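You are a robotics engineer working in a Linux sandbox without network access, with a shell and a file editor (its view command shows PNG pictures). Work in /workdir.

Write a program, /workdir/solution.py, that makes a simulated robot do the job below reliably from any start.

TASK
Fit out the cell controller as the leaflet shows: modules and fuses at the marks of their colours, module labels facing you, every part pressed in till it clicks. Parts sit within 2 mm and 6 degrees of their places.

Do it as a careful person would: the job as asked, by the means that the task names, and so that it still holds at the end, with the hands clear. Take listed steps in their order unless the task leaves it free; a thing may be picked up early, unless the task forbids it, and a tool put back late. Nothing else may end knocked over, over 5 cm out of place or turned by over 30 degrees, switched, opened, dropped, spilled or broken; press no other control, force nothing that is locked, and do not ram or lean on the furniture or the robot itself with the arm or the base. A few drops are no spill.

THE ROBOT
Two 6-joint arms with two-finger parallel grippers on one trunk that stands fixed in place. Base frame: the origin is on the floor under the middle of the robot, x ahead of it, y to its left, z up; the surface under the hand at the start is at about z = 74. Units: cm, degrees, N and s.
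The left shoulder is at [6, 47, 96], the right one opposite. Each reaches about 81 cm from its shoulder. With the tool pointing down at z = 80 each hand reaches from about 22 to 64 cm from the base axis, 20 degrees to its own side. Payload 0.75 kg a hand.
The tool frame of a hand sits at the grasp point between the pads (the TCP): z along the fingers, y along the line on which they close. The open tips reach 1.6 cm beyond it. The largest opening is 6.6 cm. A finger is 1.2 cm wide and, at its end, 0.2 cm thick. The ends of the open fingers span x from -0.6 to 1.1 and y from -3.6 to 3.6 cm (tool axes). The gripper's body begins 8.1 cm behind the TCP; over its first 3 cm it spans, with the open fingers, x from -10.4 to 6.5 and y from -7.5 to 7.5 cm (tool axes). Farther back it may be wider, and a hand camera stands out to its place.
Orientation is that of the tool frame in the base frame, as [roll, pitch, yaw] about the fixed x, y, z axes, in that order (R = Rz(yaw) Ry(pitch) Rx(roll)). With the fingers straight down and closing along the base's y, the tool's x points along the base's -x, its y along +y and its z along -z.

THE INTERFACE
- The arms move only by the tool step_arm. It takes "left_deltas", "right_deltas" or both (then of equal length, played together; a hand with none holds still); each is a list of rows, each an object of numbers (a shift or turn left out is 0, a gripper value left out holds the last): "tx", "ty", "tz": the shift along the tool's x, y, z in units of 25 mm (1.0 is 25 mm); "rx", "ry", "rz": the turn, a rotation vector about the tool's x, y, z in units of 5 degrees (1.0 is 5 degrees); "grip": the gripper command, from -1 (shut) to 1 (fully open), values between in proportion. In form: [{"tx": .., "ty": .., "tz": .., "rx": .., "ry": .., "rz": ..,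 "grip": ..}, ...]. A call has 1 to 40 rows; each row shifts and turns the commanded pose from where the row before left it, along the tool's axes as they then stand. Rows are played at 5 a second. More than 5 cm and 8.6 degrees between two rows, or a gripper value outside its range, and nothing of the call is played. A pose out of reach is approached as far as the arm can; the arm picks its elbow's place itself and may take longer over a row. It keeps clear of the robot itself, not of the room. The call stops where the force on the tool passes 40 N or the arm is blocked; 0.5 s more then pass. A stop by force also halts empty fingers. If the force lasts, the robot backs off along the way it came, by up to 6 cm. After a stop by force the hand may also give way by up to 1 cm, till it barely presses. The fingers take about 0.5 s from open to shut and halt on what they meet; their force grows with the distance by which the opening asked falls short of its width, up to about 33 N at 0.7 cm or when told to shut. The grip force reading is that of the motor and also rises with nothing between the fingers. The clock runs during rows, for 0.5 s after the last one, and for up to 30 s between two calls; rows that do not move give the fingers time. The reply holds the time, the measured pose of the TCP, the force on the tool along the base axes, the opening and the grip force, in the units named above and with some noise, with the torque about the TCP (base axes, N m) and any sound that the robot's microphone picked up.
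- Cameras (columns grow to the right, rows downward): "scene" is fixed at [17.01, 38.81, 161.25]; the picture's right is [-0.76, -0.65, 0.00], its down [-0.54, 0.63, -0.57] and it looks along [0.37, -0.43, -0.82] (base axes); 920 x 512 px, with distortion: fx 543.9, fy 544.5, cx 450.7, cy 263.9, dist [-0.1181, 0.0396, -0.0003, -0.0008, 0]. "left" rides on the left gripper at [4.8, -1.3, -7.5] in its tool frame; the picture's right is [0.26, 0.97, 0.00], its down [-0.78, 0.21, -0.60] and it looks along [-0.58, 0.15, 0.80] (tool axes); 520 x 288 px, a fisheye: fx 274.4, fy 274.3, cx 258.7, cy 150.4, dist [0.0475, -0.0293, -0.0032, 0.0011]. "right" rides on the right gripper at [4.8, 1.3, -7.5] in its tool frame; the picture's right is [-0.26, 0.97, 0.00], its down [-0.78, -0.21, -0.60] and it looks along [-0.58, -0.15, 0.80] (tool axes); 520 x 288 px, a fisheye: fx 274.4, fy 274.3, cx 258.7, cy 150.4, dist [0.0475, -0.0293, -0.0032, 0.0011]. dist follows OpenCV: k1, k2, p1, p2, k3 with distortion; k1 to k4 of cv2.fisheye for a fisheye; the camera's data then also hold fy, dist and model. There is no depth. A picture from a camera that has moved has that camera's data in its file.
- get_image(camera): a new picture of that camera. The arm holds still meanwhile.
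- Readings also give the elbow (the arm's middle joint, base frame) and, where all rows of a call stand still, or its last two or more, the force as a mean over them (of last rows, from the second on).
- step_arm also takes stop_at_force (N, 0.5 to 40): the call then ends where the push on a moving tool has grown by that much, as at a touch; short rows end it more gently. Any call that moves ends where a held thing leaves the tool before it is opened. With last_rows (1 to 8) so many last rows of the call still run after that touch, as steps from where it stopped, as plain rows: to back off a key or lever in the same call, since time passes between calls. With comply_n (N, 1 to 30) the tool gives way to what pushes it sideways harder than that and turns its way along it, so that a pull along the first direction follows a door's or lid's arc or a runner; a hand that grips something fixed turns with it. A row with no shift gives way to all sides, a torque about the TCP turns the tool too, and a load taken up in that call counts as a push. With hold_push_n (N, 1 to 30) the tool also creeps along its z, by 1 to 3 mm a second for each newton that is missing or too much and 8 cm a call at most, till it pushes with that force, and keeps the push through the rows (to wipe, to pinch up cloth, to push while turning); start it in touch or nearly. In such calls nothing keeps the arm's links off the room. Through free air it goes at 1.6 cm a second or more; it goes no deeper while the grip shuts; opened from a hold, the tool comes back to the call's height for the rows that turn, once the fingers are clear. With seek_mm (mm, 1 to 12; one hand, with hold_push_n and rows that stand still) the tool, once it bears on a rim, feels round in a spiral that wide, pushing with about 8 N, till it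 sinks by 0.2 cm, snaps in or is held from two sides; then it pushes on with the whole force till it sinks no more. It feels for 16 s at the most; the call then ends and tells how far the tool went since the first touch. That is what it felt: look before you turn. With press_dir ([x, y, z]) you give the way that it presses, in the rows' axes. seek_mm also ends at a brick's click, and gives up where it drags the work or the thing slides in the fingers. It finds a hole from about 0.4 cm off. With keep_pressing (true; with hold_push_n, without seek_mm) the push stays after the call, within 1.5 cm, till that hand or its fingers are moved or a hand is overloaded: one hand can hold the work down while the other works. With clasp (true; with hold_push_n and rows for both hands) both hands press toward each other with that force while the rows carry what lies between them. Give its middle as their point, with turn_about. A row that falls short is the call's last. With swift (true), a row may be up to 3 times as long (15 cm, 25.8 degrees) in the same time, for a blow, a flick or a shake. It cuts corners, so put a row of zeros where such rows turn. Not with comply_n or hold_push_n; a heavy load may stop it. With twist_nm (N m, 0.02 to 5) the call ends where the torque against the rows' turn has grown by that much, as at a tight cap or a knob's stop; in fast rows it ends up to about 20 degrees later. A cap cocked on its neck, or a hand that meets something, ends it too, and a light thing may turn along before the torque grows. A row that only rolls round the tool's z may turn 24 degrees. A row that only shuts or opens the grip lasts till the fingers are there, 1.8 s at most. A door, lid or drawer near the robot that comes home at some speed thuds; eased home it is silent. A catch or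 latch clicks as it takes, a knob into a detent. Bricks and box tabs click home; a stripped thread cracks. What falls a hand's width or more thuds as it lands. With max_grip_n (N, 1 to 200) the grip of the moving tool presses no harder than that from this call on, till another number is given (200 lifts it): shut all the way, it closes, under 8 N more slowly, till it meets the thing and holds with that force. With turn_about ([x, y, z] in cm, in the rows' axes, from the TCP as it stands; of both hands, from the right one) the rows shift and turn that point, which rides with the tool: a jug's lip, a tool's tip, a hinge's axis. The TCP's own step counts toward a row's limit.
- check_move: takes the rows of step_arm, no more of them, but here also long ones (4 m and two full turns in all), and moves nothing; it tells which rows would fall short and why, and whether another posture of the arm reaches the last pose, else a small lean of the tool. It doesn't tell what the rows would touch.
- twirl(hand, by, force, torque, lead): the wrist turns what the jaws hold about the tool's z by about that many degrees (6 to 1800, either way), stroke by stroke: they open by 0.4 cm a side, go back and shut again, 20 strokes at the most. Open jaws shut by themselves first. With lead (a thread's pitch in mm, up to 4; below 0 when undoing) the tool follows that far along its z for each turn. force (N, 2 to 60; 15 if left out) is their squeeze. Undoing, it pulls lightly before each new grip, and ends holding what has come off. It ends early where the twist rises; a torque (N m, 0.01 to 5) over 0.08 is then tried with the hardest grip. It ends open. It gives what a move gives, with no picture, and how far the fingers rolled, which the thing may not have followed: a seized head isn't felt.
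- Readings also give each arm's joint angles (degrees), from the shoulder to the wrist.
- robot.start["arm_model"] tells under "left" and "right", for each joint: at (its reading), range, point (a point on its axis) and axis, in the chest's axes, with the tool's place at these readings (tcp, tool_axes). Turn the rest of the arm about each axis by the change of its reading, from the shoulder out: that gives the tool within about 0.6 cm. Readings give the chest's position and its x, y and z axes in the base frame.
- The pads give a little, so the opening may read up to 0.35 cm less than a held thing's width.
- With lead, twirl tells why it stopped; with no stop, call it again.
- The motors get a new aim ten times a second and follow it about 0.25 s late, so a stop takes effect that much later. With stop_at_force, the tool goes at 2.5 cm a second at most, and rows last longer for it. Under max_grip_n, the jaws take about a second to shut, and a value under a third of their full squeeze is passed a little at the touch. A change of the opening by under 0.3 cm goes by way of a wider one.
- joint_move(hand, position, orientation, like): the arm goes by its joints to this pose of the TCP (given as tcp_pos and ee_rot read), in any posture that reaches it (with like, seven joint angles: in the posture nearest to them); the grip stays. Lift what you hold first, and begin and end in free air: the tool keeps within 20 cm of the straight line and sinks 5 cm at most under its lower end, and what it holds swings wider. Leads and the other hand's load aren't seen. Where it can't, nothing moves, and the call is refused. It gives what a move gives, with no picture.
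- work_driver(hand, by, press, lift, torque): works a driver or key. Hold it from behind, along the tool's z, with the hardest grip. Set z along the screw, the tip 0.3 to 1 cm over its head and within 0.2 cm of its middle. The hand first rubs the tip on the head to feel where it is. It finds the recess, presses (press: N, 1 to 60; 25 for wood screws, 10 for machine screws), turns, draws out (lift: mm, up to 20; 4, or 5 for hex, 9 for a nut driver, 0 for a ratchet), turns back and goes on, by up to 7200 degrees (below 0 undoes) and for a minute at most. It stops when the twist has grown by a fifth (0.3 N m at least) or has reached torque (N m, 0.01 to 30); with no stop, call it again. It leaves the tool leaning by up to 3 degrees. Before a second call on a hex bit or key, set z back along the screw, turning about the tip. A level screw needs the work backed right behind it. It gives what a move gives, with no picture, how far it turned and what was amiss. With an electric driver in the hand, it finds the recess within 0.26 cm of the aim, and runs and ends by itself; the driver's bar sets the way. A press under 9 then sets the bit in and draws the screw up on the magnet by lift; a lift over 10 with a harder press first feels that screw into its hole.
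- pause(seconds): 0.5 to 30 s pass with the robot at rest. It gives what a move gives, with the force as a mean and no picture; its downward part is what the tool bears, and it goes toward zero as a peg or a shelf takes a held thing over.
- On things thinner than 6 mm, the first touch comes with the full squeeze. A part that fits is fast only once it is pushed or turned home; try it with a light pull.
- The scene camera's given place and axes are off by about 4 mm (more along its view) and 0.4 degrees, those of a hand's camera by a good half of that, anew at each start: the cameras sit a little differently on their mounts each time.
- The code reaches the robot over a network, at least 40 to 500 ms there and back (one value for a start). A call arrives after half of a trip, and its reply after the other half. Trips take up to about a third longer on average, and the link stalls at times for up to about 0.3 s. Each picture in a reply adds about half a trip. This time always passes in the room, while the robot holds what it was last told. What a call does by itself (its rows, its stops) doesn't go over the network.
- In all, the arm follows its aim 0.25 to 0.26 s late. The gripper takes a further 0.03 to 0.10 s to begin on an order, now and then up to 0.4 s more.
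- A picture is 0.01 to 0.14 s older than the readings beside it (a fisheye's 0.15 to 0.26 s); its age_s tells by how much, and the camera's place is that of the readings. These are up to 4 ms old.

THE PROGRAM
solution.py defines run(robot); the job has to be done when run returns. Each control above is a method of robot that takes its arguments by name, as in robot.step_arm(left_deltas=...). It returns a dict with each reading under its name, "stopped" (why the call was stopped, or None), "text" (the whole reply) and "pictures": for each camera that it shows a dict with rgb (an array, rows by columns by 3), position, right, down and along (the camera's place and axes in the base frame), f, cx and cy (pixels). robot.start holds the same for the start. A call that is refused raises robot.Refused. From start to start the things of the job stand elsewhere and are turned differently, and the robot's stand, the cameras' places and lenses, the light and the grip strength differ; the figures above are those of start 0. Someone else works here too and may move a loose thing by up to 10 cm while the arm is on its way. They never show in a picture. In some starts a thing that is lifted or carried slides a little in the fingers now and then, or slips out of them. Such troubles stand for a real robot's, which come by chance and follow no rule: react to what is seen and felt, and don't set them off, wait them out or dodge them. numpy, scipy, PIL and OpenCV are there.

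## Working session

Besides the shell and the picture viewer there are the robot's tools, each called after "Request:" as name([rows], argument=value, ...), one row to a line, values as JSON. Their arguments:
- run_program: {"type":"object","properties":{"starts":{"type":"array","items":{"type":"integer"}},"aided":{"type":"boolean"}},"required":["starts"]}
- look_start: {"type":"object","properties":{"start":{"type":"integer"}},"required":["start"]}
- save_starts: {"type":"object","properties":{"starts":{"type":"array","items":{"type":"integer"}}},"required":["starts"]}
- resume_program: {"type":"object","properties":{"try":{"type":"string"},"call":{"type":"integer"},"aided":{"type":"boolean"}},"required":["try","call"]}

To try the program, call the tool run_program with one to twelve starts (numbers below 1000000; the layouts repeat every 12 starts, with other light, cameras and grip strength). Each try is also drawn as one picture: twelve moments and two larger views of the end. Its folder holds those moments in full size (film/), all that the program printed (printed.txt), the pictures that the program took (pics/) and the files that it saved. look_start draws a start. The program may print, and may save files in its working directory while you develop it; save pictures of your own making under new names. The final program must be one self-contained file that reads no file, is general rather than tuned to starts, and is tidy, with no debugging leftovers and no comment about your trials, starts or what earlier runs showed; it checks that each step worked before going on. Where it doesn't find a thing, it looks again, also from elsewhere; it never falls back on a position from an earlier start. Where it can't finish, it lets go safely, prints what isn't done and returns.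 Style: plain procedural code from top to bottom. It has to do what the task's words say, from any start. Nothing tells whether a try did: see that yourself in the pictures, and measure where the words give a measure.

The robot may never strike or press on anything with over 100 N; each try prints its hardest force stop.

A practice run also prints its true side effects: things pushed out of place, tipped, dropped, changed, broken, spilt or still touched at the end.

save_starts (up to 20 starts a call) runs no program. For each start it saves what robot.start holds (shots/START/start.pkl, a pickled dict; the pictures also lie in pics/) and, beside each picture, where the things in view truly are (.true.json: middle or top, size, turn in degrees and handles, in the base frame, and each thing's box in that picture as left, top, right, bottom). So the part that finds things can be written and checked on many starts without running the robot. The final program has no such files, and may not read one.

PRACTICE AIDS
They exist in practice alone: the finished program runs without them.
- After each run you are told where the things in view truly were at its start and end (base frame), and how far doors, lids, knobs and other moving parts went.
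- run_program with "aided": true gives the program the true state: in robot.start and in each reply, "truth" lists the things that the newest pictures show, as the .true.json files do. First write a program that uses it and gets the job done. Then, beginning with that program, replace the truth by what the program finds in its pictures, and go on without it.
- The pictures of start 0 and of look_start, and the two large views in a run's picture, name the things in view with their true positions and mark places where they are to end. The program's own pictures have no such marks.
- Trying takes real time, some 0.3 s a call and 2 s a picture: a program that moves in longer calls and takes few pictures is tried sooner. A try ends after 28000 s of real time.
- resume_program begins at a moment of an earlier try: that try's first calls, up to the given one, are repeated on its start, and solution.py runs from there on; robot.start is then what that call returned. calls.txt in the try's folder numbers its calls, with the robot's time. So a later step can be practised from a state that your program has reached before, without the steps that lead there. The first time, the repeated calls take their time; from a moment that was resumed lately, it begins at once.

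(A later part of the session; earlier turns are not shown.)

```bash
cd /workdir && cat src/d_kin.py src/e_motion.py
```

```text
# ---------------------------------------------------------------- arm kinematics

JOINTS = [0, 1, 3, 4, 5, 6]
STIFFNESS = np.array([120, 330, 280, 45, 85, 20])       # N m for a radian
LEARNING = np.array([0.6, 0.7, 0.35, 0.35, 0.35, 0.35])
SAG = np.array([0, 1.5, 0.65, 0, 0, 0]) * DEG            # how far the joints rest beyond their aim
PLAY = np.array([0.35, 0.9, 0.25, 0.15, 0.15, 0.25]) * DEG  # how far they trail it either way


def make_arm(robot, side):
    """The state of one arm. Joint angles are signed as on the right arm."""
    model, start = robot.start['arm_model'][side], robot.start
    points = np.array(model['point'], float)
    upper = points[3] - points[1]
    sign = 1 if side == 'right' else -1
    signs = np.array([sign, 1, 1, sign, 1, sign])
    limits = np.sort(np.array(model['range'])[JOINTS] * signs[:, None]) * DEG
    axes = [[-sign * .256, .9667, 0], [-.776, -sign * .2055, -.5965], [-.5766, -sign * .1528, .8026]]
    arm = dict(side=side, sign=sign, low=limits[:, 0], high=limits[:, 1],
               shoulder=points[1] + start['chest position'], upper=np.linalg.norm(upper),
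               bend=np.arctan2(np.hypot(*upper[:2]), upper[2]) - model['at'][1] * DEG,
               fore=np.linalg.norm(points[5] - points[3]), hand=np.linalg.norm(model['tcp'] - points[5]),
               mount=pose([4.765, sign * 1.26, -7.5], Rotation.from_matrix(np.transpose(axes)).as_matrix()),
               offset=np.zeros(6), mount_error=np.zeros(6), heading=np.ones(6), sag=SAG, play=PLAY, held=None, grip=1.0,
               read=np.array(start[side + '_joint angles'])[JOINTS] * signs * DEG, signs=signs)
    arm['bias'] = (camera_pose(start['pictures'][side]) @ inverse(arm['mount']))[:3, 3] - start[side + '_tcp_pos']
    take_reading(arm, start)
    arm['command'] = arm['read'].copy()
    return arm


def chain(arm, q):
    """The tool's pose, and each joint's axis and a point on it, for one or many joint vectors."""
    q = np.moveaxis(q, -1, 0)
    waist = turn(Z, q[0])
    elbow = arm['shoulder'] + arm['upper'] * (waist @ turn(Y, q[1] + arm['bend']))[..., 2]
    fore = waist @ turn(Y, q[1] + q[2])
    wrist = elbow + arm['fore'] * fore[..., 2]
    hand = fore @ turn(Z, q[3]) @ turn(Y, q[4])
    shoulder = arm['shoulder'] + 0 * wrist
    axes = np.stack([Z + 0 * wrist, waist[..., 1], waist[..., 1], fore[..., 2], hand[..., 1], hand[..., 2]], -2)
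    pivots = np.stack([shoulder, shoulder, elbow, wrist, wrist, wrist], -2)
    return pose(wrist + arm['hand'] * hand[..., 2], hand @ turn(Z, q[5])), axes, pivots


def forward(arm, q):
    return chain(arm, q)[0]


def jacobian(arm, q, point):
    _, axes, pivots = chain(arm, q)
    return np.vstack([np.cross(axes, point - pivots).T, axes.T])


def solve_joints(arm, T, near=None):
    """Joint vectors for one or many tool poses, with the wrist bent the way that `near` has it."""
    to_wrist = T[..., :3, 3] - arm['hand'] * T[..., :3, 2] - arm['shoulder']
    x, y, z = np.moveaxis(to_wrist, -1, 0)
    a, b = arm['upper'], arm['fore']
    elbow = np.arccos(np.clip((x * x + y * y + z * z - a * a - b * b) / (2 * a * b), -1, 1))
    waist = np.arctan2(y, x)
    lift = np.arctan2(np.hypot(x, y), z) - np.arctan2(b * np.sin(elbow), a + b * np.cos(elbow))
    rest = np.swapaxes(turn(Z, waist) @ turn(Y, lift + elbow), -1, -2) @ T[..., :3, :3]
    way = 1 if near is None or near[4] >= 0 else -1
    roll = np.arctan2(way * rest[..., 1, 2], way * rest[..., 0, 2])
    pitch = way * np.arccos(np.clip(rest[..., 2, 2], -1, 1))
    spin = np.arctan2(way * rest[..., 2, 1], -way * rest[..., 2, 0])
    q = np.stack([waist, lift - arm['bend'], elbow + arm['bend'], roll, pitch, spin], -1)
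    return q if near is None else near + wrapped(q - near)


def take_reading(arm, reply):
    side = arm['side']
    rotation = Rotation.from_euler('xyz', reply[side + '_ee_rot'], degrees=True).as_matrix()
    arm['read'] = solve_joints(arm, pose(reply[side + '_tcp_pos'] + arm['bias'], rotation), arm['read'])
    arm['opening'] = reply[side + '_opening']
    arm['force'] = np.array(reply[side + '_wrist_force'], float)


def joints_of(arm):
    """Where the joints truly are: the readings plus the offsets that the calibration found."""
    return arm['read'] + arm['offset']


def tool_of(arm):
    return forward(arm, joints_of(arm))


def mount_of(arm):
    return arm['mount'] @ pose(arm['mount_error'][:3], turn(arm['mount_error'][3:], 1.0))


def leaning(pitch, heading=0.0, camera_on_top=True):
    """The tool's axes with the fingers leaning from straight down toward `heading`, closing level."""
    roll = turn(Z, np.pi if camera_on_top else 0.0)
    return turn(Z, heading) @ turn(Y, np.pi - pitch) @ roll


def joint_room(arm, q):
    """How far joint vectors stay inside the joints' ranges and short of a straight elbow or wrist."""
    read = q - arm['offset']
    return np.minimum(np.minimum(read - arm['low'], arm['high'] - read).min(-1),
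                      np.minimum(read[..., 2] - arm['bend'] - 6 * DEG, read[..., 4] - 8 * DEG))


def joints_for(arm, T):
    q = solve_joints(arm, T)
    return wrapped(q - arm['offset']) + arm['offset']


# ---------------------------------------------------------------- keeping clear of things

def grid_points(*axes):
    return np.stack(np.meshgrid(*axes, indexing='ij'), -1).reshape(-1, len(axes))


def finger_points():
    rows = []
    for z in (1.55, 1.1, 0.7, 0.3, -0.1, -0.5, -0.9, -1.4, -2, -2.8, -3.6):
        t = (1.6 - z) / 5.2
        rows.append(grid_points(np.linspace(-0.4 - 1.2 * t, 1.05 + 1.3 * t, 4), [0.4 * t, 0.25 + 2.3 * t], [z]))
    return np.vstack(rows + [grid_points([-2.8, -1, 1, 2.8], [0.5, 2.5], [-4.8, -6, -7.5])])


FINGER = [np.array([(0.13, 0, 1.4), (0.91, 0, 1.45), (-0.23, 0.1, 1.0), (0.93, 0.37, 1.1), (-2.84, 0.98, -6.8),
                    (2.33, 0.4, -3.9), (-1.37, 2, -3.3), (2.13, 2.42, -4.3)]),
          np.array([(2 + 0.88 * np.cos(a), y, -5.25 + 0.88 * np.sin(a))
                    for a in np.arange(10) * np.pi / 5 for y in (0.52, 2.44)]),
          grid_points([-1.5, 2.3], [0.52, 2.44], [-8.1, -6])]
FINGER_POINTS = finger_points()
BODY_POINTS = np.vstack([grid_points([-2, 2], np.linspace(-7, 7, 9), [-8.6, -10.6]),
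                         grid_points([3.5, 6], [-2.5, 0, 2.5], [-7.5, -10.6]),
                         [(x, y, z) for x, z in ((-4, -11), (-6, -10.8), (-7.8, -10.4), (-9.5, -10), (-10.3, -11.6),
                                                 (-8, -13.5)) for y in (-2, -0.7, 0.7, 2)]])
BODY_RADIUS, LINK_RADIUS = 0.6, 4.5


def box_points(kind, spacing=0.6):
    """Points on a part's surface, in its own frame."""
    size = np.array(SIZE[kind])
    points = grid_points(*(np.linspace(-0.5, 0.5, int(s / spacing) + 2) for s in size))
    return (points[abs(points).max(1) > 0.49] + [0, 0, 0.5]) * size


def distance_to(things, points):
    """Each point's distance from the nearest of the things; negative inside one."""
    nearest = np.full(points.shape[:-1], np.inf)
    for thing in things:
        local = apply(inverse(thing['pose']), points)
        for solid in thing.get('solids', SHAPES[thing['kind']]['solids']):
            out = np.maximum(solid[:3] - local, local - solid[3:])
            nearest = np.minimum(nearest, np.linalg.norm(np.maximum(out, 0), axis=-1) + np.minimum(out.max(-1), 0))
    return nearest


def clearance(cell, arm, q, opening, ignore=(), load=None):
    """The least gap between the arm (and a load in its fingers) and the room, over joint vectors."""
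    tool, _, pivots = chain(arm, np.atleast_2d(q))
    fingers = np.vstack([(FINGER_POINTS + [0, opening / 2, 0]) * [1, side, 1] for side in (-1, 1)])
    groups = [(apply(tool, fingers), 0.0), (apply(tool, BODY_POINTS), BODY_RADIUS),
              (apply(tool, np.outer([-14, -17, -20], Z)), LINK_RADIUS),
              (pivots[:, 2:3] + (pivots[:, 3:4] - pivots[:, 2:3]) * np.linspace(0, 1, 6)[:, None], LINK_RADIUS)]
    if load is not None:
        groups.append((apply(tool @ load['in_hand'], box_points(load['kind'], 1.5)), 0.0))
    points = np.concatenate([p for p, _ in groups], 1)
    radius = np.concatenate([np.full(p.shape[1], r) for p, r in groups])
    things = [t for t in cell['things'] + cell['zones'] if not any(t is other for other in (*ignore, load))]
    return (np.minimum(distance_to(things, points), points[..., 2] - cell['table']) - radius).min()


# ---------------------------------------------------------------- moving

def listen(cell, reply):
    """Counts the parts that are clicked in: one more for a snap, one fewer for a pop."""
    for line in reply['text'].splitlines():
        if line.startswith('heard'):
            cell['clicks'] += line.count('snap') - line.count('pop')
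    return reply


def play(cell, arm, commands):
    """Sends joint commands as rows. Raises an error when the arm is stopped or loses its load."""
    poses = forward(arm, np.array([arm['command'], *commands]))
    rows = []
    for before, after in zip(poses, poses[1:]):
        step = inverse(before) @ after
        values = np.r_[step[:3, 3] / 2.5, rotvec(step[:3, :3]) / (5 * DEG), arm['grip']]
        rows.append(dict(zip(('tx', 'ty', 'tz', 'rx', 'ry', 'rz', 'grip'), values.tolist())))
    for first in range(0, len(rows), 40):
        reply = cell['robot'].step_arm(**{arm['side'] + '_deltas': rows[first:first + 40]})
        arm['command'] = arm['read'] = np.array(commands[:first + 40][-1])
        take_reading(arm, reply)
        listen(cell, reply)
        if reply['stopped'] or 'commanded pose is now' in reply['text']:
            arm['command'] = arm['read'].copy()
            raise RuntimeError('the %s arm was stopped: %s' % (arm['side'], reply['stopped']))


def glide(cell, arm, path, pace=3.5, learn=True):
    """Follows joint waypoints, at `pace` cm a row at the most, starting and ending gently.

    Each joint is aimed beyond its place by the lead that it needs against gravity and friction.
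    These leads are learnt from moves that end in free air.
    """
    path = np.vstack([joints_of(arm), path])
    commands = [arm['command']]
    for before, after in zip(path, path[1:]):
        arm['heading'] = np.where(abs(after - before) > 0.05 * DEG, np.sign(after - before), arm['heading'])
        lead = arm['play'] * arm['heading'] - arm['sag'] - arm['offset']
        commands += list(np.linspace(before, after, 2 + int(abs(after - before).max() / (3 * DEG))) + lead)
    poses = forward(arm, np.array(commands))
    shift = np.linalg.norm(np.diff(poses[:, :3, 3], axis=0), axis=1)
    swing = np.linalg.norm(rotvec(poses[1:, :3, :3] @ np.swapaxes(poses[:-1, :3, :3], 1, 2)), axis=1)
    joint = abs(np.diff(commands, axis=0)).max(1)
    way = np.r_[0, np.cumsum(np.max([shift / pace, np.maximum(swing, 0.8 * joint) / min(8 * DEG, 4 * DEG * pace)], 0))]
    count = int(way[-1]) + (4 if pace > 1 else 2)
    speed = np.minimum(np.minimum(np.arange(1, count + 1), np.arange(count, 0, -1)) / (3 if pace > 1 else 1), 1)
    stations = np.cumsum(speed) / speed.sum() * way[-1]
    commands = np.array([np.interp(stations, way, column) for column in np.transpose(commands)]).T
    play(cell, arm, commands)
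    if learn:
        arm['sag'] = arm['sag'] + LEARNING * np.clip(joints_of(arm) - path[-1], -1.5 * DEG, 1.5 * DEG)


def reachable(arm, q):
    """Joint vectors drawn back inside the joints' ranges and from a straight elbow."""
    short = np.maximum(arm['offset'][2] + arm['bend'] + 10 * DEG - q[..., 2], 0)
    q = q + np.multiply.outer(short, [0, -0.5, 1, 0, 0, 0])
    return np.clip(q, arm['low'] + arm['offset'] + 2 * DEG, arm['high'] + arm['offset'] - 1 * DEG)


def straight(arm, start, goal, spacing=1.0):
    """Joint waypoints that take the tool in a straight line from the joints `start` to a pose."""
    here = forward(arm, start)
    twist = difference(goal, here)
    count = 1 + int(max(np.linalg.norm(twist[:3]) / spacing, np.linalg.norm(twist[3:]) / (4 * DEG)))
    poses = np.array([nudged(here, twist * (i + 1) / count, here[:3, 3]) for i in range(count)])
    return reachable(arm, solve_joints(arm, poses, start))


def travel(cell, arm, goal):
    """Goes to the joints `goal` over everything that is known: up, across and down."""
    start, load = joints_of(arm), arm['held']
    ends = [forward(arm, q) for q in (start, goal)]
    opening = max(arm['opening'], 3.3 * (arm['grip'] + 1))
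    for height in cell['table'] + np.arange(2, 40, 1.5):
        up, down = (straight(arm, q, shifted(T, max(0, height - T[2, 3]) * Z), 2.0)
                    for q, T in zip((start, goal), ends))
        across = np.linspace(up[-1], down[-1], 3 + int(abs(up[-1] - down[-1]).max() / (4 * DEG)))
        if clearance(cell, arm, across[1:-1], opening, load=load) > 2.0:
            return glide(cell, arm, np.vstack([up, across, down[::-1], goal]))
    raise RuntimeError('no free way for the %s arm' % arm['side'])


def settle(cell, arm, goal, sideways, upright, tries=3):
    """Goes straight to a tool pose, and again until the tool is within these distances of it."""
    for _ in range(tries):
        miss = difference(goal, tool_of(arm))
        if np.hypot(*miss[:2]) < sideways and abs(miss[2]) < upright:
            return
        glide(cell, arm, straight(arm, joints_of(arm), goal), 1.0)


def set_opening(cell, arm, opening, rows=3):
    arm['grip'] = float(np.clip(opening / 3.3 - 1, -1, 1))
    play(cell, arm, [arm['command']] * rows)


def anchor(cell, arm):
    """Gives the arm an aim that is known exactly: the place where it stands, a little higher."""
    q = arm['read'] - SAG - 2 * PLAY * [0, 1, 0, 0, 0, 0]
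    T = forward(arm, q)
    angles = Rotation.from_matrix(T[:3, :3]).as_euler('xyz', degrees=True)
    reply = cell['robot'].joint_move(hand=arm['side'], position=T[:3, 3].tolist(), orientation=angles.tolist(),
                                     like=np.insert(q * arm['signs'] / DEG, 2, 0).tolist())
    arm['command'] = q
    take_reading(arm, reply)


def park(cell, arm):
    """Draws the arm back to its own side, keeping the roll of the hand."""
    goal = np.array([-arm['sign'] * 5, -10, 105, 0, 70, 0]) * DEG
    goal[5] = np.clip(joints_of(arm)[5], -150 * DEG, 150 * DEG)
    if cell['out'] is arm:
        travel(cell, arm, goal)
        cell['out'] = None


def bring_out(cell, arm):
    """Only one arm at a time is over the work."""
    if cell['out'] is not None and cell['out'] is not arm:
        park(cell, cell['out'])
    cell['out'] = arm


# ---------------------------------------------------------------- looking

def look(cell, arm=None):
    """A view from an arm's camera, or from the scene camera."""
    name = arm['side'] if arm else 'scene'
    picture = listen(cell, cell['robot'].get_image(camera=name))['pictures'][name]
    if arm is None:
        return make_view(picture, camera_pose(picture), cell['table'])
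    told = camera_pose(picture) @ inverse(arm['mount'])
    arm['bias'] += 0.2 * np.clip(told[:3, 3] - forward(arm, arm['read'])[:3, 3], -0.03, 0.03)
    arm['read'] = solve_joints(arm, told, arm['read'])
    tool = tool_of(arm)
    return make_view(picture, tool @ mount_of(arm), cell['table'], tool, arm['opening'])


def viewpoint(arm, target, distance, rotation):
    """The tool pose that shows a point just above the fingertips in the picture."""
    camera = pose(rotation=rotation) @ arm['mount']
    return pose(target - distance * camera[:3, :3] @ unit(np.array([0, -0.15, 1])) - camera[:3, 3], rotation)


def can_stand_at(cell, arm, q, gap=2.0):
    return joint_room(arm, q) > 6 * DEG and clearance(cell, arm, q, 6.6, load=arm['held']) > gap


def look_at(cell, arm, target, distance, grip=1.0):
    """Brings the camera over a point and looks. Gives None where the arm cannot get there."""
    for pitch in (35, 45, 25, 55):
        for heading in (0, 20, -20, 40, -40, 60):
            q = joints_for(arm, viewpoint(arm, target, distance, leaning(pitch * DEG, -arm['sign'] * heading * DEG)))
            if can_stand_at(cell, arm, q) and q[5] * arm['sign'] < 0:
                bring_out(cell, arm)
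                arm['grip'] = grip
                travel(cell, arm, q)
                return look(cell, arm)
    return None


def from_above(view, image, height, scale):
    """An image of a view, laid out on a level plane: rows along x, columns along y."""
    xs, ys = (np.arange(low, high, 1 / scale) for low, high in BENCH)
    points = np.stack(np.broadcast_arrays(xs[:, None], ys, view['table'] + height), -1)
    return read_pixels(image, project(view, points)), points


# ---------------------------------------------------------------- the backplane and the calibration

BENCH = ((20, 84), (-62, 44))


def find_plate(view):
    """The backplane's rough pose, from a match of its top view."""
    scale, half = 2, 34
    picture, points = from_above(view, view['image'], 1.5, scale)
    shape, best = SHAPES['plate'], (0.0, None)
    cells = (grid_points(*[np.arange(-half, half + 1)] * 2) / scale) @ np.eye(2, 3)
    for yaw in np.arange(-40, 41, 4) * DEG:
        local = cells @ turn(Z, yaw)
        inside = ((local[:, None, :2] >= shape['low'][:, :2]) & (local[:, None, :2] < shape['high'][:, :2])).all(2)
        top = (inside * shape['high'][:, 2]).argmax(1)
        pattern = np.where(inside.any(1)[:, None], shape['colour'][top], PAINT['mat']).astype('f4')
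        score = cv2.matchTemplate(picture, pattern.reshape(2 * half + 1, -1, 3), cv2.TM_CCOEFF_NORMED)
        row, column = np.unravel_index(score.argmax(), score.shape)
        if score.max() > best[0]:
            best = score.max(), pose(points[row + half, column + half] - 1.5 * Z, turn(Z, yaw))
    plate = dict(kind='plate', pose=best[1])
    about = plate['pose'][:3, 3]
    move = search_edges(view, [plate], [], Z, about, np.arange(-4, 5, 2) * DEG, (X, Y), 1.5)[1]
    fit = fit_edges(view, [plate], [], about, [2, 2, 2, 3 * DEG, 3 * DEG, 5 * DEG], (6, 4, 3, 2), move)
    found = fit['move'] @ plate['pose']
    if fit['share'] > 0.5 and fit['count'] > 100:
        return pose([*found[:2, 3], view['table']], turn(Z, yaw_of(found)))
    return None


def sight_plate(cell, arm, view):
    """Measures the camera's pose against the backplane and adds it to the calibration."""
    plate, camera = cell['plate'], view['camera']
    others = [t for t in cell['things'] if t is not plate]
    known = sum(s['arm'] is arm for s in cell['sightings'])
    about = plate['pose'][:3, 3]
    reach = np.linalg.norm(about - camera[:3, 3]) * (0.18 if known < 2 else 0.07)
    rolls = np.arange(-6, 7, 3) * DEG if known < 2 else [0.0]
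    move = search_edges(view, [plate], others, camera[:3, 2], about, rolls, camera[:3, :2].T, reach, 25)[1]
    fit = fit_edges(view, [plate], others, about, [3, 3, 3] + [6 * DEG] * 3, (10, 7, 5, 3, 2, 2), move)
    if fit['share'] < 0.55 or fit['count'] < 250:
        return False
    lever = np.eye(6)
    lever[:3, 3:] = np.cross(np.eye(3), camera[:3, 3] - about).T
    covariance = 2 * lever @ fit['covariance'] @ lever.T + np.diag(np.square([0.03] * 3 + [0.07 * DEG] * 3))
    cell['sightings'].append(dict(arm=arm, read=arm['read'].copy(), weight=np.linalg.inv(covariance),
                                  camera=inverse(fit['move'] @ plate['pose']) @ camera))
    adjust_calibration(cell)
    return True


def adjust_calibration(cell):
    """The joint offsets, camera mounts and backplane pose that explain all sightings best."""
    arms, plate = cell['arms'], cell['plate']
    spread = np.r_[np.array([1, 1, 1, 3, 3, 3]) * DEG, [0.25] * 3, [0.25 * DEG] * 3]
    prior = 1 / np.r_[spread, spread, 3, 3, 1, 3 * DEG] ** 2
    for _ in range(4):
        state = np.r_[[v for arm in arms for v in (*arm['offset'], *arm['mount_error'])], 0, 0, 0, 0]
        normal, pull = np.diag(prior), -prior * state
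        for sighting in cell['sightings']:
            arm = sighting['arm']
            q = sighting['read'] + arm['offset']
            expected, seen = forward(arm, q) @ mount_of(arm), plate['pose'] @ sighting['camera']
            J, first = np.zeros((6, 28)), 0 if arm is arms[0] else 12
            J[:, first:first + 6] = jacobian(arm, q, expected[:3, 3])
            J[:, first + 6:first + 12] = np.kron(np.eye(2), expected[:3, :3])
            J[:3, 24:27], J[:, 27] = -np.eye(3), -np.r_[np.cross(Z, seen[:3, 3] - plate['pose'][:3, 3]), Z]
            error = difference(seen, expected)
            sighting['misfit'] = error @ sighting['weight'] @ error
            weighted = J.T @ sighting['weight'] / (1 + sighting['misfit'] / 40 * sighting.get('settled', 0))
            normal, pull = normal + weighted @ J, pull + weighted @ error
            sighting['settled'] = 1
        step = np.linalg.solve(normal, pull)
        for arm, part in zip(arms, step[:24].reshape(2, 2, 6)):
            arm['offset'], arm['mount_error'] = arm['offset'] + part[0], arm['mount_error'] + part[1]
        plate['pose'] = nudged(plate['pose'], np.r_[step[24:27], 0, 0, step[27]], plate['pose'][:3, 3])
    cell['table'] = plate['pose'][2, 3]


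def calibrate(cell, arm):
    """Looks at the backplane from many sides, to learn how the arm's readings are off."""
    bring_out(cell, arm)
    for pitch, heading, on_top, distance, aside in (
            (0, 20, False, 34, 0), (10, 50, False, 28, 3), (-5, -10, False, 30, -4), (35, 0, True, 30, 0),
            (20, -20, True, 26, -5), (50, 15, True, 27, 0), (45, -25, True, 24, -3), (60, 0, True, 24, 2),
            (45, 0, True, 21, 4), (30, 0, True, 21, -3)):
        rotation = leaning(pitch * DEG, arm['sign'] * heading * DEG, on_top)
        for nearer in (0, 3, 6, 9):
            target = apply(cell['plate']['pose'], np.array([-nearer, arm['sign'] * (aside - nearer), 1.0]))
            q = joints_for(arm, viewpoint(arm, target, distance, rotation))
            if can_stand_at(cell, arm, q) and forward(arm, q)[2, 3] > cell['table'] + 11:
                travel(cell, arm, q)
                sight_plate(cell, arm, look(cell, arm))
                break
    if sum(s['arm'] is arm and s['misfit'] < 60 for s in cell['sightings']) < 4:
        raise RuntimeError('the %s arm could not be calibrated' % arm['side'])


def open_cell(robot):
    """Parks both arms, finds the backplane and calibrates."""
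    table = 74.0
    stand = dict(kind='plate', pose=np.eye(4), solids=np.array([[-30, -35, 0, 19.5, 35, table + 10]]))
    unknown = dict(kind='plate', pose=np.eye(4), unseen=True, solids=np.array([[25, -90, 0, 90, 90, table + 7]]))
    cell = dict(robot=robot, table=table, things=[], zones=[stand, unknown], sightings=[], out=None, clicks=0,
                arms=[make_arm(robot, side) for side in ('left', 'right')])
    for arm in cell['arms']:
        anchor(cell, arm)
        cell['out'] = arm
        park(cell, arm)
    found = find_plate(look(cell))
    for arm in cell['arms']:
        for x, y in ((50, 0), (45, -15 * arm['sign'])):
            view = look_at(cell, arm, np.array([x, y, table]), 36) if found is None else None
            found = find_plate(view) if view else found
    if found is None:
        raise RuntimeError('the backplane was not found')
    cell['plate'] = dict(kind='plate', pose=found)
    cell['things'].append(cell['plate'])
    cell['zones'].append(dict(kind='plate', pose=found, solids=np.array([[12, -25, 0, 40, 14, 35]])))
    return cell
```

```bash
cd /workdir && cat src/g_plan.py src/h_handle.py
```

```text
# ---------------------------------------------------------------- planning grasps

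TIP = np.array([0.3, 0, 1.0])       # the middle of the fingertips' touch, in the tool frame
GRIP_POINTS = dict({name: [(0, 0, 4.8), (0, 0, 5.4), (-1.6, 0, 5.0), (1.3, 0, 5.0)] for name in MODULES},
                   plug=[(0, 0, 1.95)], relay=[(0, 0, 2.6), (0, 0, 3.4)], red=[(0, 0, 1.95)],
                   blue=[(0, 0, 1.95)], fibre=[(0, 0, 4.3)])
STAGING_COST = 6.0


def grasps_of(kind):
    """Tool poses in a part's frame, the width that each one grips, its cost, and whether it suits inserting."""
    poses, widths, costs, inserts = [], [], [], []
    for number, point in enumerate(GRIP_POINTS[kind]):
        for across, on_top in np.ndindex(2, 2):
            for angle in range(-180, 180, 5):
                insert = 10 <= (angle if on_top else -angle) <= 70 and (on_top or across)
                if (insert or angle % 15 == 0) and not (across and point[0]):
                    rotation = leaning(angle * DEG, across * np.pi / 2, on_top)
                    poses.append(pose(point - rotation @ TIP, rotation))
                    widths.append(SIZE[kind][1 - across])
                    costs.append(min(number, 1) + 1.0 * bool(point[0]) + across * (1.0 + 2.0 * (kind in MODULES)))
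                    inserts.append(insert)
    return np.array(poses), np.array(widths), np.array(costs), np.array(inserts, bool)


def posture_costs(cell, arm, tools):
    """What speaks against holding the tool at each of many poses; infinite where it cannot be done."""
    costs = np.full(len(tools), np.inf)
    i = np.flatnonzero(tools[:, 2, 2] < -0.17)
    hand = np.vstack([FINGER_POINTS[:8], BODY_POINTS[-24:]])
    lowest = tools[i, 2, :3] @ hand.T + tools[i, 2, 3:] - np.r_[[0.0] * 8, [BODY_RADIUS] * 24]
    i = i[lowest.min(1) > cell['table'] + 0.05]
    if len(i):
        q = joints_for(arm, tools[i])
        read = (q - arm['offset']) / DEG
        cost = (np.maximum(40 - read[:, 2], 0) / 8) ** 2 + (np.maximum(30 - read[:, 4], 0) / 12) ** 2
        cost += (np.maximum(read[:, 1] - 61, 0) / 3) ** 2 + (np.maximum(abs(read[:, 5]) - 160, 0) / 8) ** 2
        cost += (np.arccos(np.minimum(-tools[i, 2, 2], 1)) / (50 * DEG)) ** 2
        cost += 1.0 * (tools[i, 2, 0] < -0.1) + 0.7 * (read[:, 5] * arm['sign'] > 60)
        costs[i] = np.where(joint_room(arm, q) > 4 * DEG, cost, np.inf)
    return costs


def widest_gap(cell, arm, tool, width, ignore):
    """How far the fingers can stand off a part on each side while they come down on it; 0 if not at all."""
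    q = joints_for(arm, tool)
    way = np.vstack([q, straight(arm, q, shifted(tool, 6 * Z), 1.0)])
    for gap in np.minimum((1.0, 0.7, 0.45, 0.3), (6.6 - width) / 2):
        if clearance(cell, arm, way, width + 2 * gap, ignore) > (0.2 if gap > 0.4 else 0.1):
            return gap
    return 0.0


def staging_poses(cell, part, fallen):
    """Free places on the bench, in front of the backplane and near the part, to set it down for a new grip."""
    plate, kind = cell['plate']['pose'], part['kind']
    spots = apply(plate, grid_points(np.arange(-21, -10, 2.0), np.arange(-9, 16, 3.0), [0.0]))
    spots = np.vstack([spots, apply(plate, grid_points(np.arange(-18, 7, 6.0), [-28, -20, 20, 27], [0.0]))])
    others = [thing for thing in cell['things'] if thing is not part]
    room = distance_to(others, spots + 0.3 * Z) - np.hypot(*SIZE[kind][:2]) / 2
    keep = np.argsort(-np.minimum(room, 3.5), kind='stable')[:max(1, (room > 0.8).sum())]
    poses = [pose(spots[i], turn(Z, yaw * DEG)) for i in keep[:40] for yaw in (-45, -30, -15, 0, 15, 30)]
    costs = [0.4 * max(0, 3.5 - room[i]) for i in keep[:40] for _ in range(6)]
    roomy = [i for i in keep if room[i] > 3][::4][:5] if fallen or abs(yaw_of(part['pose'])) > 60 * DEG else []
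    for rest in resting_poses(kind, False) + resting_poses(kind, True)[:2] * bool(fallen):
        poses += [pose(spots[i], turn(Z, yaw * DEG)) @ rest for i in roomy for yaw in range(0, 360, 30)]
    return np.array(poses), np.r_[costs, np.ones(len(poses) - len(costs))]


def plan_move(cell, part, seat):
    """The cheapest first leg of a part's way to its seat, which may lead over the bench for a new grip.

    Gives the arm, the grasp, its width, the fingers' gaps at both ends, the pose where the leg ends,
    whether that is the seat, and the cost of the whole way; or None.
    """
    grasps, widths, grasp_costs, inserts = grasps_of(part['kind'])
    stages, stage_costs = staging_poses(cell, part, lean_of(part['pose']) > 30 * DEG)
    places = np.array([part['pose'], seat, *stages])
    tools = places[:, None] @ grasps
    costs = np.stack([posture_costs(cell, arm, tools.reshape(-1, 4, 4)).reshape(tools.shape[:2])
                      for arm in cell['arms']], 1) + grasp_costs / 2
    entries = [entry_pose(arm, part['kind'], seat, 1, 0, 0.3) @ grasps for arm in cell['arms']]
    for side, arm in enumerate(cell['arms']):
        tilted = posture_costs(cell, arm, entries[side])
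        costs[1, side] += np.where(inserts & np.isfinite(tilted), 0, np.inf)
    costs = costs.reshape(len(places), -1)
    usable = np.flatnonzero(np.isfinite(costs).any(0))
    costs, gaps = costs[:, usable], {}
    for _ in range(1500):
        onward, routes = costs[1], []
        for _ in range(4):
            leaving = costs[2:] + onward
            through = costs[2:] + (leaving.min(1) + stage_costs + STAGING_COST)[:, None]
            routes.append((costs[0] + onward, leaving, through))
            onward = through.min(0)
            if routes[-1][0].min() < (len(routes) + 0.5) * STAGING_COST:
                break
        legs = int(np.argmin([route[0].min() for route in routes]))
        total, grasp = routes[legs][0].min(), routes[legs][0].argmin()
        if not np.isfinite(total):
            return None
        stops = [(0, grasp)]
        for _, leaving, through in routes[:legs][::-1]:
            stage = through[:, grasp].argmin()
            stops.append((stage + 2, grasp))
            grasp = leaving[stage].argmin()
            stops.append((stage + 2, grasp))
        stops.append((1, grasp))
        settled = True
        for place, column in stops:
            if (place, column) not in gaps:
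                side, g = divmod(usable[column], len(grasps))
                arm = cell['arms'][side]
                gap = widest_gap(cell, arm, tools[place, g], widths[g], [part])
                if place == 1 and clearance(cell, arm, joints_for(arm, entries[side][g]), widths[g], [part]) < 0.2:
                    gap = 0.0
                gaps[place, column] = gap
                wanted = 0.45 if place == 1 else min(1.0, (6.6 - widths[g]) / 2)
                costs[place, column] += (60 if place == 1 else 8) * max(0, wanted - gap) ** 2 if gap else np.inf
                settled &= gap >= wanted
        if settled:
            side, g = divmod(usable[stops[0][1]], len(grasps))
            return dict(arm=cell['arms'][side], grasp=grasps[g], width=widths[g], gaps=(gaps[stops[0]], gaps[stops[1]]),
                        goal=places[stops[1][0]], final=legs == 0, cost=total)
    return None


def job_list():
    """The parts in the leaflet's order, each with its seat on the backplane and the module that it sits in."""
    top = SOCKET_FLOOR + SIZE['power'][2]
    bays = dict(zip(MODULES, BAY_Y))
    jobs = [(name, name + ' module', (BAY_X, y, SOCKET_FLOOR), None) for name, y in bays.items()]
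    jobs += [('fibre', name + ' transceiver', (BAY_X + x, bays['network'], top - CAGE_DEPTH), 'network')
             for name, x in zip(('rear', 'front'), CAGE_X)]
    jobs += [('plug', 'plug of the %s module' % name, (BAY_X + SLOT_X, y, top - FOOT), name)
             for name, y in bays.items() if name != 'network']
    jobs += [('relay', 'relay %d' % (i + 1), (ROW_X, y, SOCKET_FLOOR), None) for i, y in enumerate(RELAY_Y)]
    jobs += [(name, name + ' fuse', (ROW_X, y, SOCKET_FLOOR), None) for name, y in FUSE_Y.items()]
    return [dict(kind=kind, name=name, seat=pose(seat), host=host) for kind, name, seat, host in jobs]


# ---------------------------------------------------------------- picking up and setting down

SAFE_HEIGHT = 8.0       # over the bench, where the fingertips pass above every loose part


def review_neighbours(cell, view, part):
    """Measures the loose things round a part anew, so that all of them share the errors of one view."""
    for thing in loose_parts(cell):
        if thing is not part and np.linalg.norm(middle_of(thing) - middle_of(part)) < 10:
            others = [other for other in cell['things'] if other is not thing]
            again = refit(view, thing, others, reaches=(8, 5, 3, 2))
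            if again['quality'] > 0.7 and again['count'] > 40:
                thing['pose'] = again['pose']


def spot_part(cell, arm, part):
    """Looks at a loose part from close by. Tells whether it still stands about where it was known to."""
    view = look(cell, arm)
    others = [thing for thing in cell['things'] if thing is not part]
    move = search_edges(view, [part], others, Z, middle_of(part), np.arange(-8, 9, 4) * DEG, (X, Y), 1.0, 17)[1]
    again = refit(view, moved([part], move)[0], others)
    if again['quality'] > 0.65:
        part['pose'] = again['pose']
        review_neighbours(cell, view, part)
        return True
    forget(cell, part)
    note_parts(cell, view, [part['kind']], near=middle_of(part))
    return False


def squared(in_hand, kind):
    """A part's pose in the hand once the pads lie flat on two of its faces."""
    middle = SIZE[kind][2] / 2 * Z
    normal = in_hand[:3, abs(in_hand[1, :3]).argmax()]
    centre = apply(in_hand, middle)
    return nudged(in_hand, np.r_[-centre[1] * Y, np.cross(normal * np.sign(normal[1]), Y)], centre)


def lift(cell, arm, height, pace=1.5):
    return glide(cell, arm, straight(arm, joints_of(arm), shifted(tool_of(arm), height * Z), 0.7), pace)


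def pick(cell, part, plan):
    """Takes a loose part as planned. Tells whether the hand holds it."""
    arm, grasp, width = plan['arm'], plan['grasp'], plan['width']
    tool = part['pose'] @ grasp
    tip = apply(tool, TIP)[2]
    over = apply(part['pose'], box_points(part['kind']))[:, 2].max() + 1.3 - tip
    bring_out(cell, arm)
    arm['grip'] = min(width + 3.0, 6.6) / 3.3 - 1
    hover = shifted(tool, max(over + 0.7, cell['table'] + SAFE_HEIGHT - tip) * Z)
    travel(cell, arm, reachable(arm, joints_for(arm, hover)))
    if not spot_part(cell, arm, part):
        return False
    tool = part['pose'] @ grasp
    gap = widest_gap(cell, arm, tool, width, [part])
    if not gap or joint_room(arm, joints_for(arm, tool)) < 2 * DEG:
        return False
    arm['grip'] = min(width + 2 * gap, 6.6) / 3.3 - 1
    settle(cell, arm, shifted(tool, over * Z), 0.1 + 0.15 * gap, 0.4)
    glide(cell, arm, straight(arm, joints_of(arm), tool), 0.8, learn=False)
    if tool_of(arm)[2, 3] < tool[2, 3] + 0.6:
        settle(cell, arm, tool, 0.3, 0.2, 2)
        before = tool_of(arm)
        set_opening(cell, arm, 0, 4)
        if width - 0.5 < arm['opening'] < width + 0.2:
            part['in_hand'] = squared(inverse(before) @ part['pose'], part['kind'])
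            forget(cell, part)
            arm['held'], part['width'] = part, width
            lift(cell, arm, 3.0, 0.8)
            return True
        set_opening(cell, arm, width + 2 * gap)
    lift(cell, arm, over + 1)
    return False


def measure_hold(cell, arm, view):
    """Measures how the held part lies in the fingers. Tells whether it is there."""
    part, tool = arm['held'], tool_of(arm)
    part['pose'] = tool @ part['in_hand']
    spread = [0.3, 0.15, 0.3, 1.0 * DEG, 2.0 * DEG, 1.0 * DEG]
    fit = fit_edges(view, [part], cell['things'], apply(tool, TIP), spread, (10, 6, 4, 2, 2), axes=tool[:3, :3])
    if fit['share'] > 0.5:
        part['pose'] = fit['move'] @ part['pose']
        part['in_hand'] = inverse(tool) @ part['pose']
    return fit


def carry_over(cell, arm, goal):
    """Carries the held part to a pose in free air."""
    travel(cell, arm, reachable(arm, joints_for(arm, goal @ inverse(arm['held']['in_hand']))))


def measure_seat(cell, arm, view, job):
    """Where a seat lies as this view shows it."""
    fixed = [thing for thing in cell['things'] if 'merit' not in thing]
    others = loose_parts(cell) + [arm['held']] * bool(arm['held'])
    seat = cell['plate']['pose'] @ job['seat']
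    move = search_edges(view, fixed, others, Z, seat[:3, 3], [0.0], (X, Y), 1.0, 17)[1]
    fit = fit_edges(view, fixed, others, seat[:3, 3], [0.5, 0.5, 0.3] + [0.5 * DEG] * 3, (8, 5, 3, 2, 2), move)
    return fit['move'] @ seat if fit['share'] > 0.4 else seat
```

```bash
cd /workdir && cat src/i_insert.py src/j_main.py dev/dbg.py dev/exp4.py dev/exp5.py
```

```text
# ---------------------------------------------------------------- inserting

def entry_pose(arm, kind, seat, tilt, beyond, depth):
    """A part's pose on its way into a socket, with the corner of its foot that is nearest the shoulder going first.

    `tilt` is the share of the full tilt, `beyond` how far that corner is aimed past the socket's two walls,
    and `depth` how far below the rim.
    """
    way, foot = np.array([-1, -arm['sign'], 0]), np.array([*FEET[kind], 0])
    lean = np.clip(0.26 / foot[:2], 4 * DEG, 9 * DEG)
    rotation = turn(np.array([-way[1] * lean[1], way[0] * lean[0], 0]), tilt)
    return seat @ pose(way * (foot / 2 + 0.05 + beyond) + (DEPTHS[kind] - depth) * Z, rotation) @ pose(-way * foot / 2)


def move_part(cell, arm, goal, pace, learn=False):
    """Takes the held part straight to a pose."""
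    glide(cell, arm, straight(arm, joints_of(arm), goal @ inverse(arm['held']['in_hand'])), pace, learn=learn)


def held_pose(arm):
    return tool_of(arm) @ arm['held']['in_hand']


def sunk(arm, seat):
    """How far the lowest corner of the held part's foot is below the rim."""
    kind = arm['held']['kind']
    corners = grid_points([-0.5, 0.5], [-0.5, 0.5], [0]) * [*FEET[kind], 0]
    return DEPTHS[kind] - apply(inverse(seat) @ held_pose(arm), corners)[:, 2].min()


def enter(cell, arm, seat, inside):
    """Sets a corner of the foot into the socket, draws it against the walls and rights the part."""
    kind = arm['held']['kind']
    near = entry_pose(arm, kind, seat, 1, -inside, -0.5)
    for _ in range(3):
        move_part(cell, arm, near, 0.8, learn=True)
        if np.hypot(*difference(held_pose(arm), near)[:2]) < 0.17:
            break
    move_part(cell, arm, entry_pose(arm, kind, seat, 1, -inside, 0.45), 0.3)
    touch = sunk(arm, seat)
    for tilt, beyond, depth in ((0.8, 0.15, 0.5), (0.65, 0.35, 0.6), (0.5, 0.55, 0.7)):
        move_part(cell, arm, entry_pose(arm, kind, seat, tilt, beyond, depth), 0.2)
        if sunk(arm, seat) > max(touch + 0.25, 0.3):
            break
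    move_part(cell, arm, entry_pose(arm, kind, seat, 0, beyond / 2, 0.75), 0.25)
    move_part(cell, arm, entry_pose(arm, kind, seat, 0, -0.05, 0.9), 0.25)
    if sunk(arm, seat) < 0.35:
        return False
    if DEPTHS[kind] > 1:
        move_part(cell, arm, seat, 0.3)
    return True


def press(cell, arm, clicks, forces):
    """Presses the fingertips straight down, harder step by step, until the count of clicks is reached."""
    rest = arm['command'].copy()
    for force in forces:
        if cell['clicks'] < clicks:
            lever = jacobian(arm, joints_of(arm), apply(tool_of(arm), TIP))[2] / 100
            play(cell, arm, np.linspace(arm['command'], rest - force * lever / STIFFNESS, 4)[1:])
    play(cell, arm, np.linspace(arm['command'], rest, 3)[1:])


def let_go(cell, arm, gap):
    """Opens the fingers where the part stands and takes the hand up."""
    part = arm['held']
    glide(cell, arm, [joints_of(arm)], 0.5, learn=False)
    part['pose'], arm['held'] = held_pose(arm), None
    set_opening(cell, arm, part['width'] + 2 * gap)
    top = apply(part['pose'], box_points(part['kind']))[:, 2].max()
    lift(cell, arm, top + 2.5 - apply(tool_of(arm), TIP)[2], 0.8)
    cell['things'].append(part)


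def insert(cell, arm, job, gap):
    """Puts the held part into its seat and presses it home. Tells whether it clicked."""
    part, kind, clicks = arm['held'], job['kind'], cell['clicks'] + 1
    seat = cell['plate']['pose'] @ job['seat']
    carry_over(cell, arm, entry_pose(arm, kind, seat, 1, -0.25, -1.8))
    for inside in (0.25, 0.25, 0.4, 0.15, 0.5):
        move_part(cell, arm, entry_pose(arm, kind, seat, 1, -inside, -1.1), 0.8, learn=True)
        view = look(cell, arm)
        measure_hold(cell, arm, view)
        seat = measure_seat(cell, arm, view, job)
        if enter(cell, arm, seat, inside):
            press(cell, arm, clicks, (5, 10, 16, 23))
        if cell['clicks'] >= clicks:
            let_go(cell, arm, gap)
            del part['merit']
            part['pose'] = cell['plate']['pose'] @ job['seat']
            return True
        lift(cell, arm, max(0, sunk(arm, seat)) + 1.8, 0.5)
    return False


def set_down(cell, arm, goal, gap):
    """Stands the held part on the bench."""
    carry_over(cell, arm, shifted(goal, 1.8 * Z))
    measure_hold(cell, arm, look(cell, arm))
    move_part(cell, arm, shifted(goal, 0.7 * Z), 0.8, learn=True)
    move_part(cell, arm, shifted(goal, -0.45 * Z), 0.3)
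    part = arm['held']
    let_go(cell, arm, gap)
    part['pose'] = pose([*part['pose'][:2, 3], goal[2, 3]], goal[:3, :3])


# ---------------------------------------------------------------- the job

KINDS = ('power', 'network', 'drive', 'safety', 'holder', 'fibre', 'relay', 'plug', 'red', 'blue')


def take_stock(cell):
    """Calibrates each arm and lets it look over its half of the bench."""
    for arm in cell['arms'][::-1]:
        calibrate(cell, arm)
        survey(cell, arm, KINDS)
    cell['zones'] = [zone for zone in cell['zones'] if not zone.get('unseen')]


def choose(cell, job):
    """The loose part that is easiest to bring to a job's seat, and the plan for it."""
    seat = cell['plate']['pose'] @ job['seat']
    plans = [(plan_move(cell, part, seat), part) for part in loose_parts(cell, job['kind'])]
    return min(((plan, part) for plan, part in plans if plan), key=lambda pair: pair[0]['cost'], default=(None, None))


def fit_part(cell, job):
    for _ in range(6):
        plan, part = choose(cell, job)
        if plan is None:
            return False
        if not pick(cell, part, plan):
            continue
        if not plan['final']:
            set_down(cell, plan['arm'], plan['goal'], plan['gaps'][1])
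        else:
            return insert(cell, plan['arm'], job, plan['gaps'][1])
    return False


import pickle,time,sys
np.set_printoptions(linewidth=200,suppress=True,precision=2)
OUT=[None]
def P(*a):
    if OUT[0] is None: OUT[0]=open('out.txt','a')
    print(*a,file=OUT[0],flush=True)
VIEWS=[]
def overlay(view,targets,others=(),s=2):
    im=cv2.resize(np.ascontiguousarray(view['rgb'][:,:,::-1]),None,fx=s,fy=s,interpolation=cv2.INTER_CUBIC)
    if len(targets):
        for u in visible_edges(view,list(targets),list(others),side=0.4)['pixels']: cv2.circle(im,tuple(np.rint((u+.5)*s-.5).astype(int)),1 if s>2 else 0,(255,0,255),-1)
    return im
def slim(view): return {k:v for k,v in view.items() if isinstance(k,str) and k not in('image','open','labels')}
def dump(cell,name):
    pickle.dump({k:v for k,v in cell.items() if k!='robot'},open(name,'wb'))
def wrap(name,after):
    f=globals()[name]
    def g(*a,**k):
        t=time.process_time();r=f(*a,**k);after(r,time.process_time()-t,*a,**k);return r
    globals()[name]=g
NCALL=[0];LAST={}
class Spy:
    def __init__(s,r,n=0): s.r=r;s.start=r.start;s.Refused=r.Refused;NCALL[0]=n
    def __getattr__(s,k):
        def f(**kw):
            r=getattr(s.r,k)(**kw);NCALL[0]+=1
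            if r.get('truth'): LAST['truth']=r['truth']
            if 'time_s' in r: LAST['t']=r['time_s']
            extra=[l for l in r['text'].split('\n') if l and not l.startswith(('time_s','left_','right_','chest','left joints','right joints'))]
            if extra and k!='get_image': P('  #',NCALL[0],k,' | '.join(extra)[:400])
            return r
        return f
def load(robot,name,n=0):
    cell=pickle.load(open('/workdir/runs/'+name,'rb'));cell['robot']=Spy(robot,n);return cell
def tpose(t): return pose([*t['centre'][:2],t['foot_top_z'][0]],turn(Z,(t['yaw']+90)*DEG))
def stock(cell):
    return '; '.join(f"{t['kind']} {t['pose'][0,3]:.1f} {t['pose'][1,3]:.1f} {yaw_of(t['pose'])/DEG:.0f} q{t['quality']:.2f} n{t['count']}" for t in sorted(loose_parts(cell),key=lambda t:t['kind']))
def save(view,name,targets=(),others=()):
    cv2.imwrite(name+'.png',overlay(view,targets,others));pickle.dump(slim(view),open(name+'.pkl','wb'))
def d6(A,B): return difference(A,B)/[.1,.1,.1,DEG,DEG,DEG]
def trace():
    def corner(arm,seat):
        k=arm['held']['kind'];return d6(held_pose(arm),seat)
    S={}
    def mp(r,t,cell,arm,goal,pace,learn=False):
        if 'seat' in S and arm['held']:
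            k=arm['held']['kind'];way=np.array([-1,-arm['sign'],0]);c=way*[*FEET[k],0]/2;w=apply(S['seat'],c+way*.05+DEPTHS[k]*Z)
            P('  mv',NCALL[0],'aim',((apply(goal,c)-w)*10*(way+Z)).round(1),'at',((apply(held_pose(arm),c)-w)*10*(way+Z)).round(1),'rot',d6(held_pose(arm),S['seat'])[3:].round(1),'F',arm['force'])
    wrap('move_part',mp)
    def ms(r,t,cell,arm,view,job):
        S['seat']=r;P(' seat',NCALL[0],d6(r,cell['plate']['pose']@job['seat']));mv=r@inverse(cell['plate']['pose']@job['seat'])
        save(view,f's{NCALL[0]}',[arm['held']]*bool(arm['held'])+moved([t for t in cell['things'] if 'merit' not in t],mv))
    wrap('measure_seat',ms)
    mh=measure_hold
    def mh2(cell,arm,view):
        old=arm['held']['in_hand'];f=mh(cell,arm,view);T=tool_of(arm);P(' hold',NCALL[0],round(f['share'],2),f['count'],d6(T@arm['held']['in_hand'],T@old));return f
    globals()['measure_hold']=mh2
    wrap('choose',lambda r,t,cell,job:(S.pop('seat',0),dump(cell,f'cell{NCALL[0]}.pkl'),P('CHOOSE',NCALL[0],LAST.get('t'),job['name'],round(t,1),r[0] and (r[0]['arm']['side'],r[0]['final'],round(np.arccos(min(1,-(r[1]['pose']@r[0]['grasp'])[2,2]))/DEG),r[0]['width'],np.array(r[0]['gaps']),apply(r[0]['grasp'],TIP),r[1]['pose'][:3,3],r[0]['goal'][:3,3],round(r[0]['cost'],1)))))
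    wrap('pick',lambda r,t,cell,part,plan:P(' pick',NCALL[0],r,plan['arm']['opening'],r and apply(inverse(part['in_hand']),TIP)))
    wrap('spot_part',lambda r,t,cell,arm,part:P(' spot',NCALL[0],r,part['pose'][:3,3],round(yaw_of(part['pose'])/DEG,1),round(t,1)))
    lg=let_go
    def lg2(cell,arm,gap):
        if 'seat' in S:
            P(' seated',d6(held_pose(arm),S['seat']))
            if SEATED:
                v=look(cell,arm);v['tool']=tool_of(arm);v['opening']=arm['opening'];v['part']=dict(arm['held'],pose=held_pose(arm));v['seat']=S['seat'];save(v,f'z{NCALL[0]}_'+arm['held']['kind'])
        lg(cell,arm,gap)
    globals()['let_go']=lg2
    wrap('insert',lambda r,t,cell,arm,job,gap:(job.update(done=r),P('RESULT',job['name'],r)))
SEATED=False
def getview(run,n,side,cell,opening):
    import json,glob
    f=glob.glob(f'/workdir/runs/{run}/pics/*_{side}.png');f=sorted(f)[n] if n<0 else [x for x in f if int(x.split('/')[-1].split('_')[0])==n][0];j=json.load(open(f[:-3]+'json'));p=dict(j,rgb=cv2.imread(f)[:,:,::-1].copy())
    arm=cell['arms'][side=='right'];arm['read']=solve_joints(arm,camera_pose(p)@inverse(arm['mount']),arm['read']);T=tool_of(arm)
    return make_view(p,T@mount_of(arm),cell['table'],T,opening)
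def run(robot):
    cell=load(robot,'017_start4/cell251.pkl',251);arm=cell['arms'][1]
    for j in (4,3,2):
        top=apply(cell['plate']['pose']@job_list()[j]['seat'],np.array([-1.62,0,6.02]));R=leaning(25*DEG,35*DEG)
        T=pose(top-R@[.5,0,1.55],R);arm['grip']=-.97
        travel(cell,arm,joints_for(arm,shifted(T,1.5*Z)));settle(cell,arm,shifted(T,.8*Z),.1,.2)
        glide(cell,arm,straight(arm,joints_of(arm),shifted(T,-.3*Z)),.3,learn=False);P(j,d6(tool_of(arm),T),arm['force'])
        rest=arm['command'].copy()
        for f in (5,10,16):
            lever=jacobian(arm,joints_of(arm),top)[2]/100;play(cell,arm,np.linspace(arm['command'],rest-f*lever/STIFFNESS,4)[1:]);P(f,d6(tool_of(arm),T),arm['force'])
        lift(cell,arm,2)
    q=np.array([30,60,30,0,60,-100])*DEG;travel(cell,arm,q)
    for a in (64,66,68,69,70,71,72):
        c=arm['command'].copy();c[1]=a*DEG;c[2]=(88-a)*DEG
        try: play(cell,arm,np.linspace(arm['command'],c,4)[1:])
        except RuntimeError as e: P(e)
        P(a,arm['read']/DEG,tool_of(arm)[:3,3])
SEATED=True
trace()
def run(robot):
    cell=load(robot,'015_start4/cell92.pkl',92);cell['clicks']=1
    for job in job_list()[1:]:
        if not fit_part(cell,job): print('failed',job['name']);break
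```

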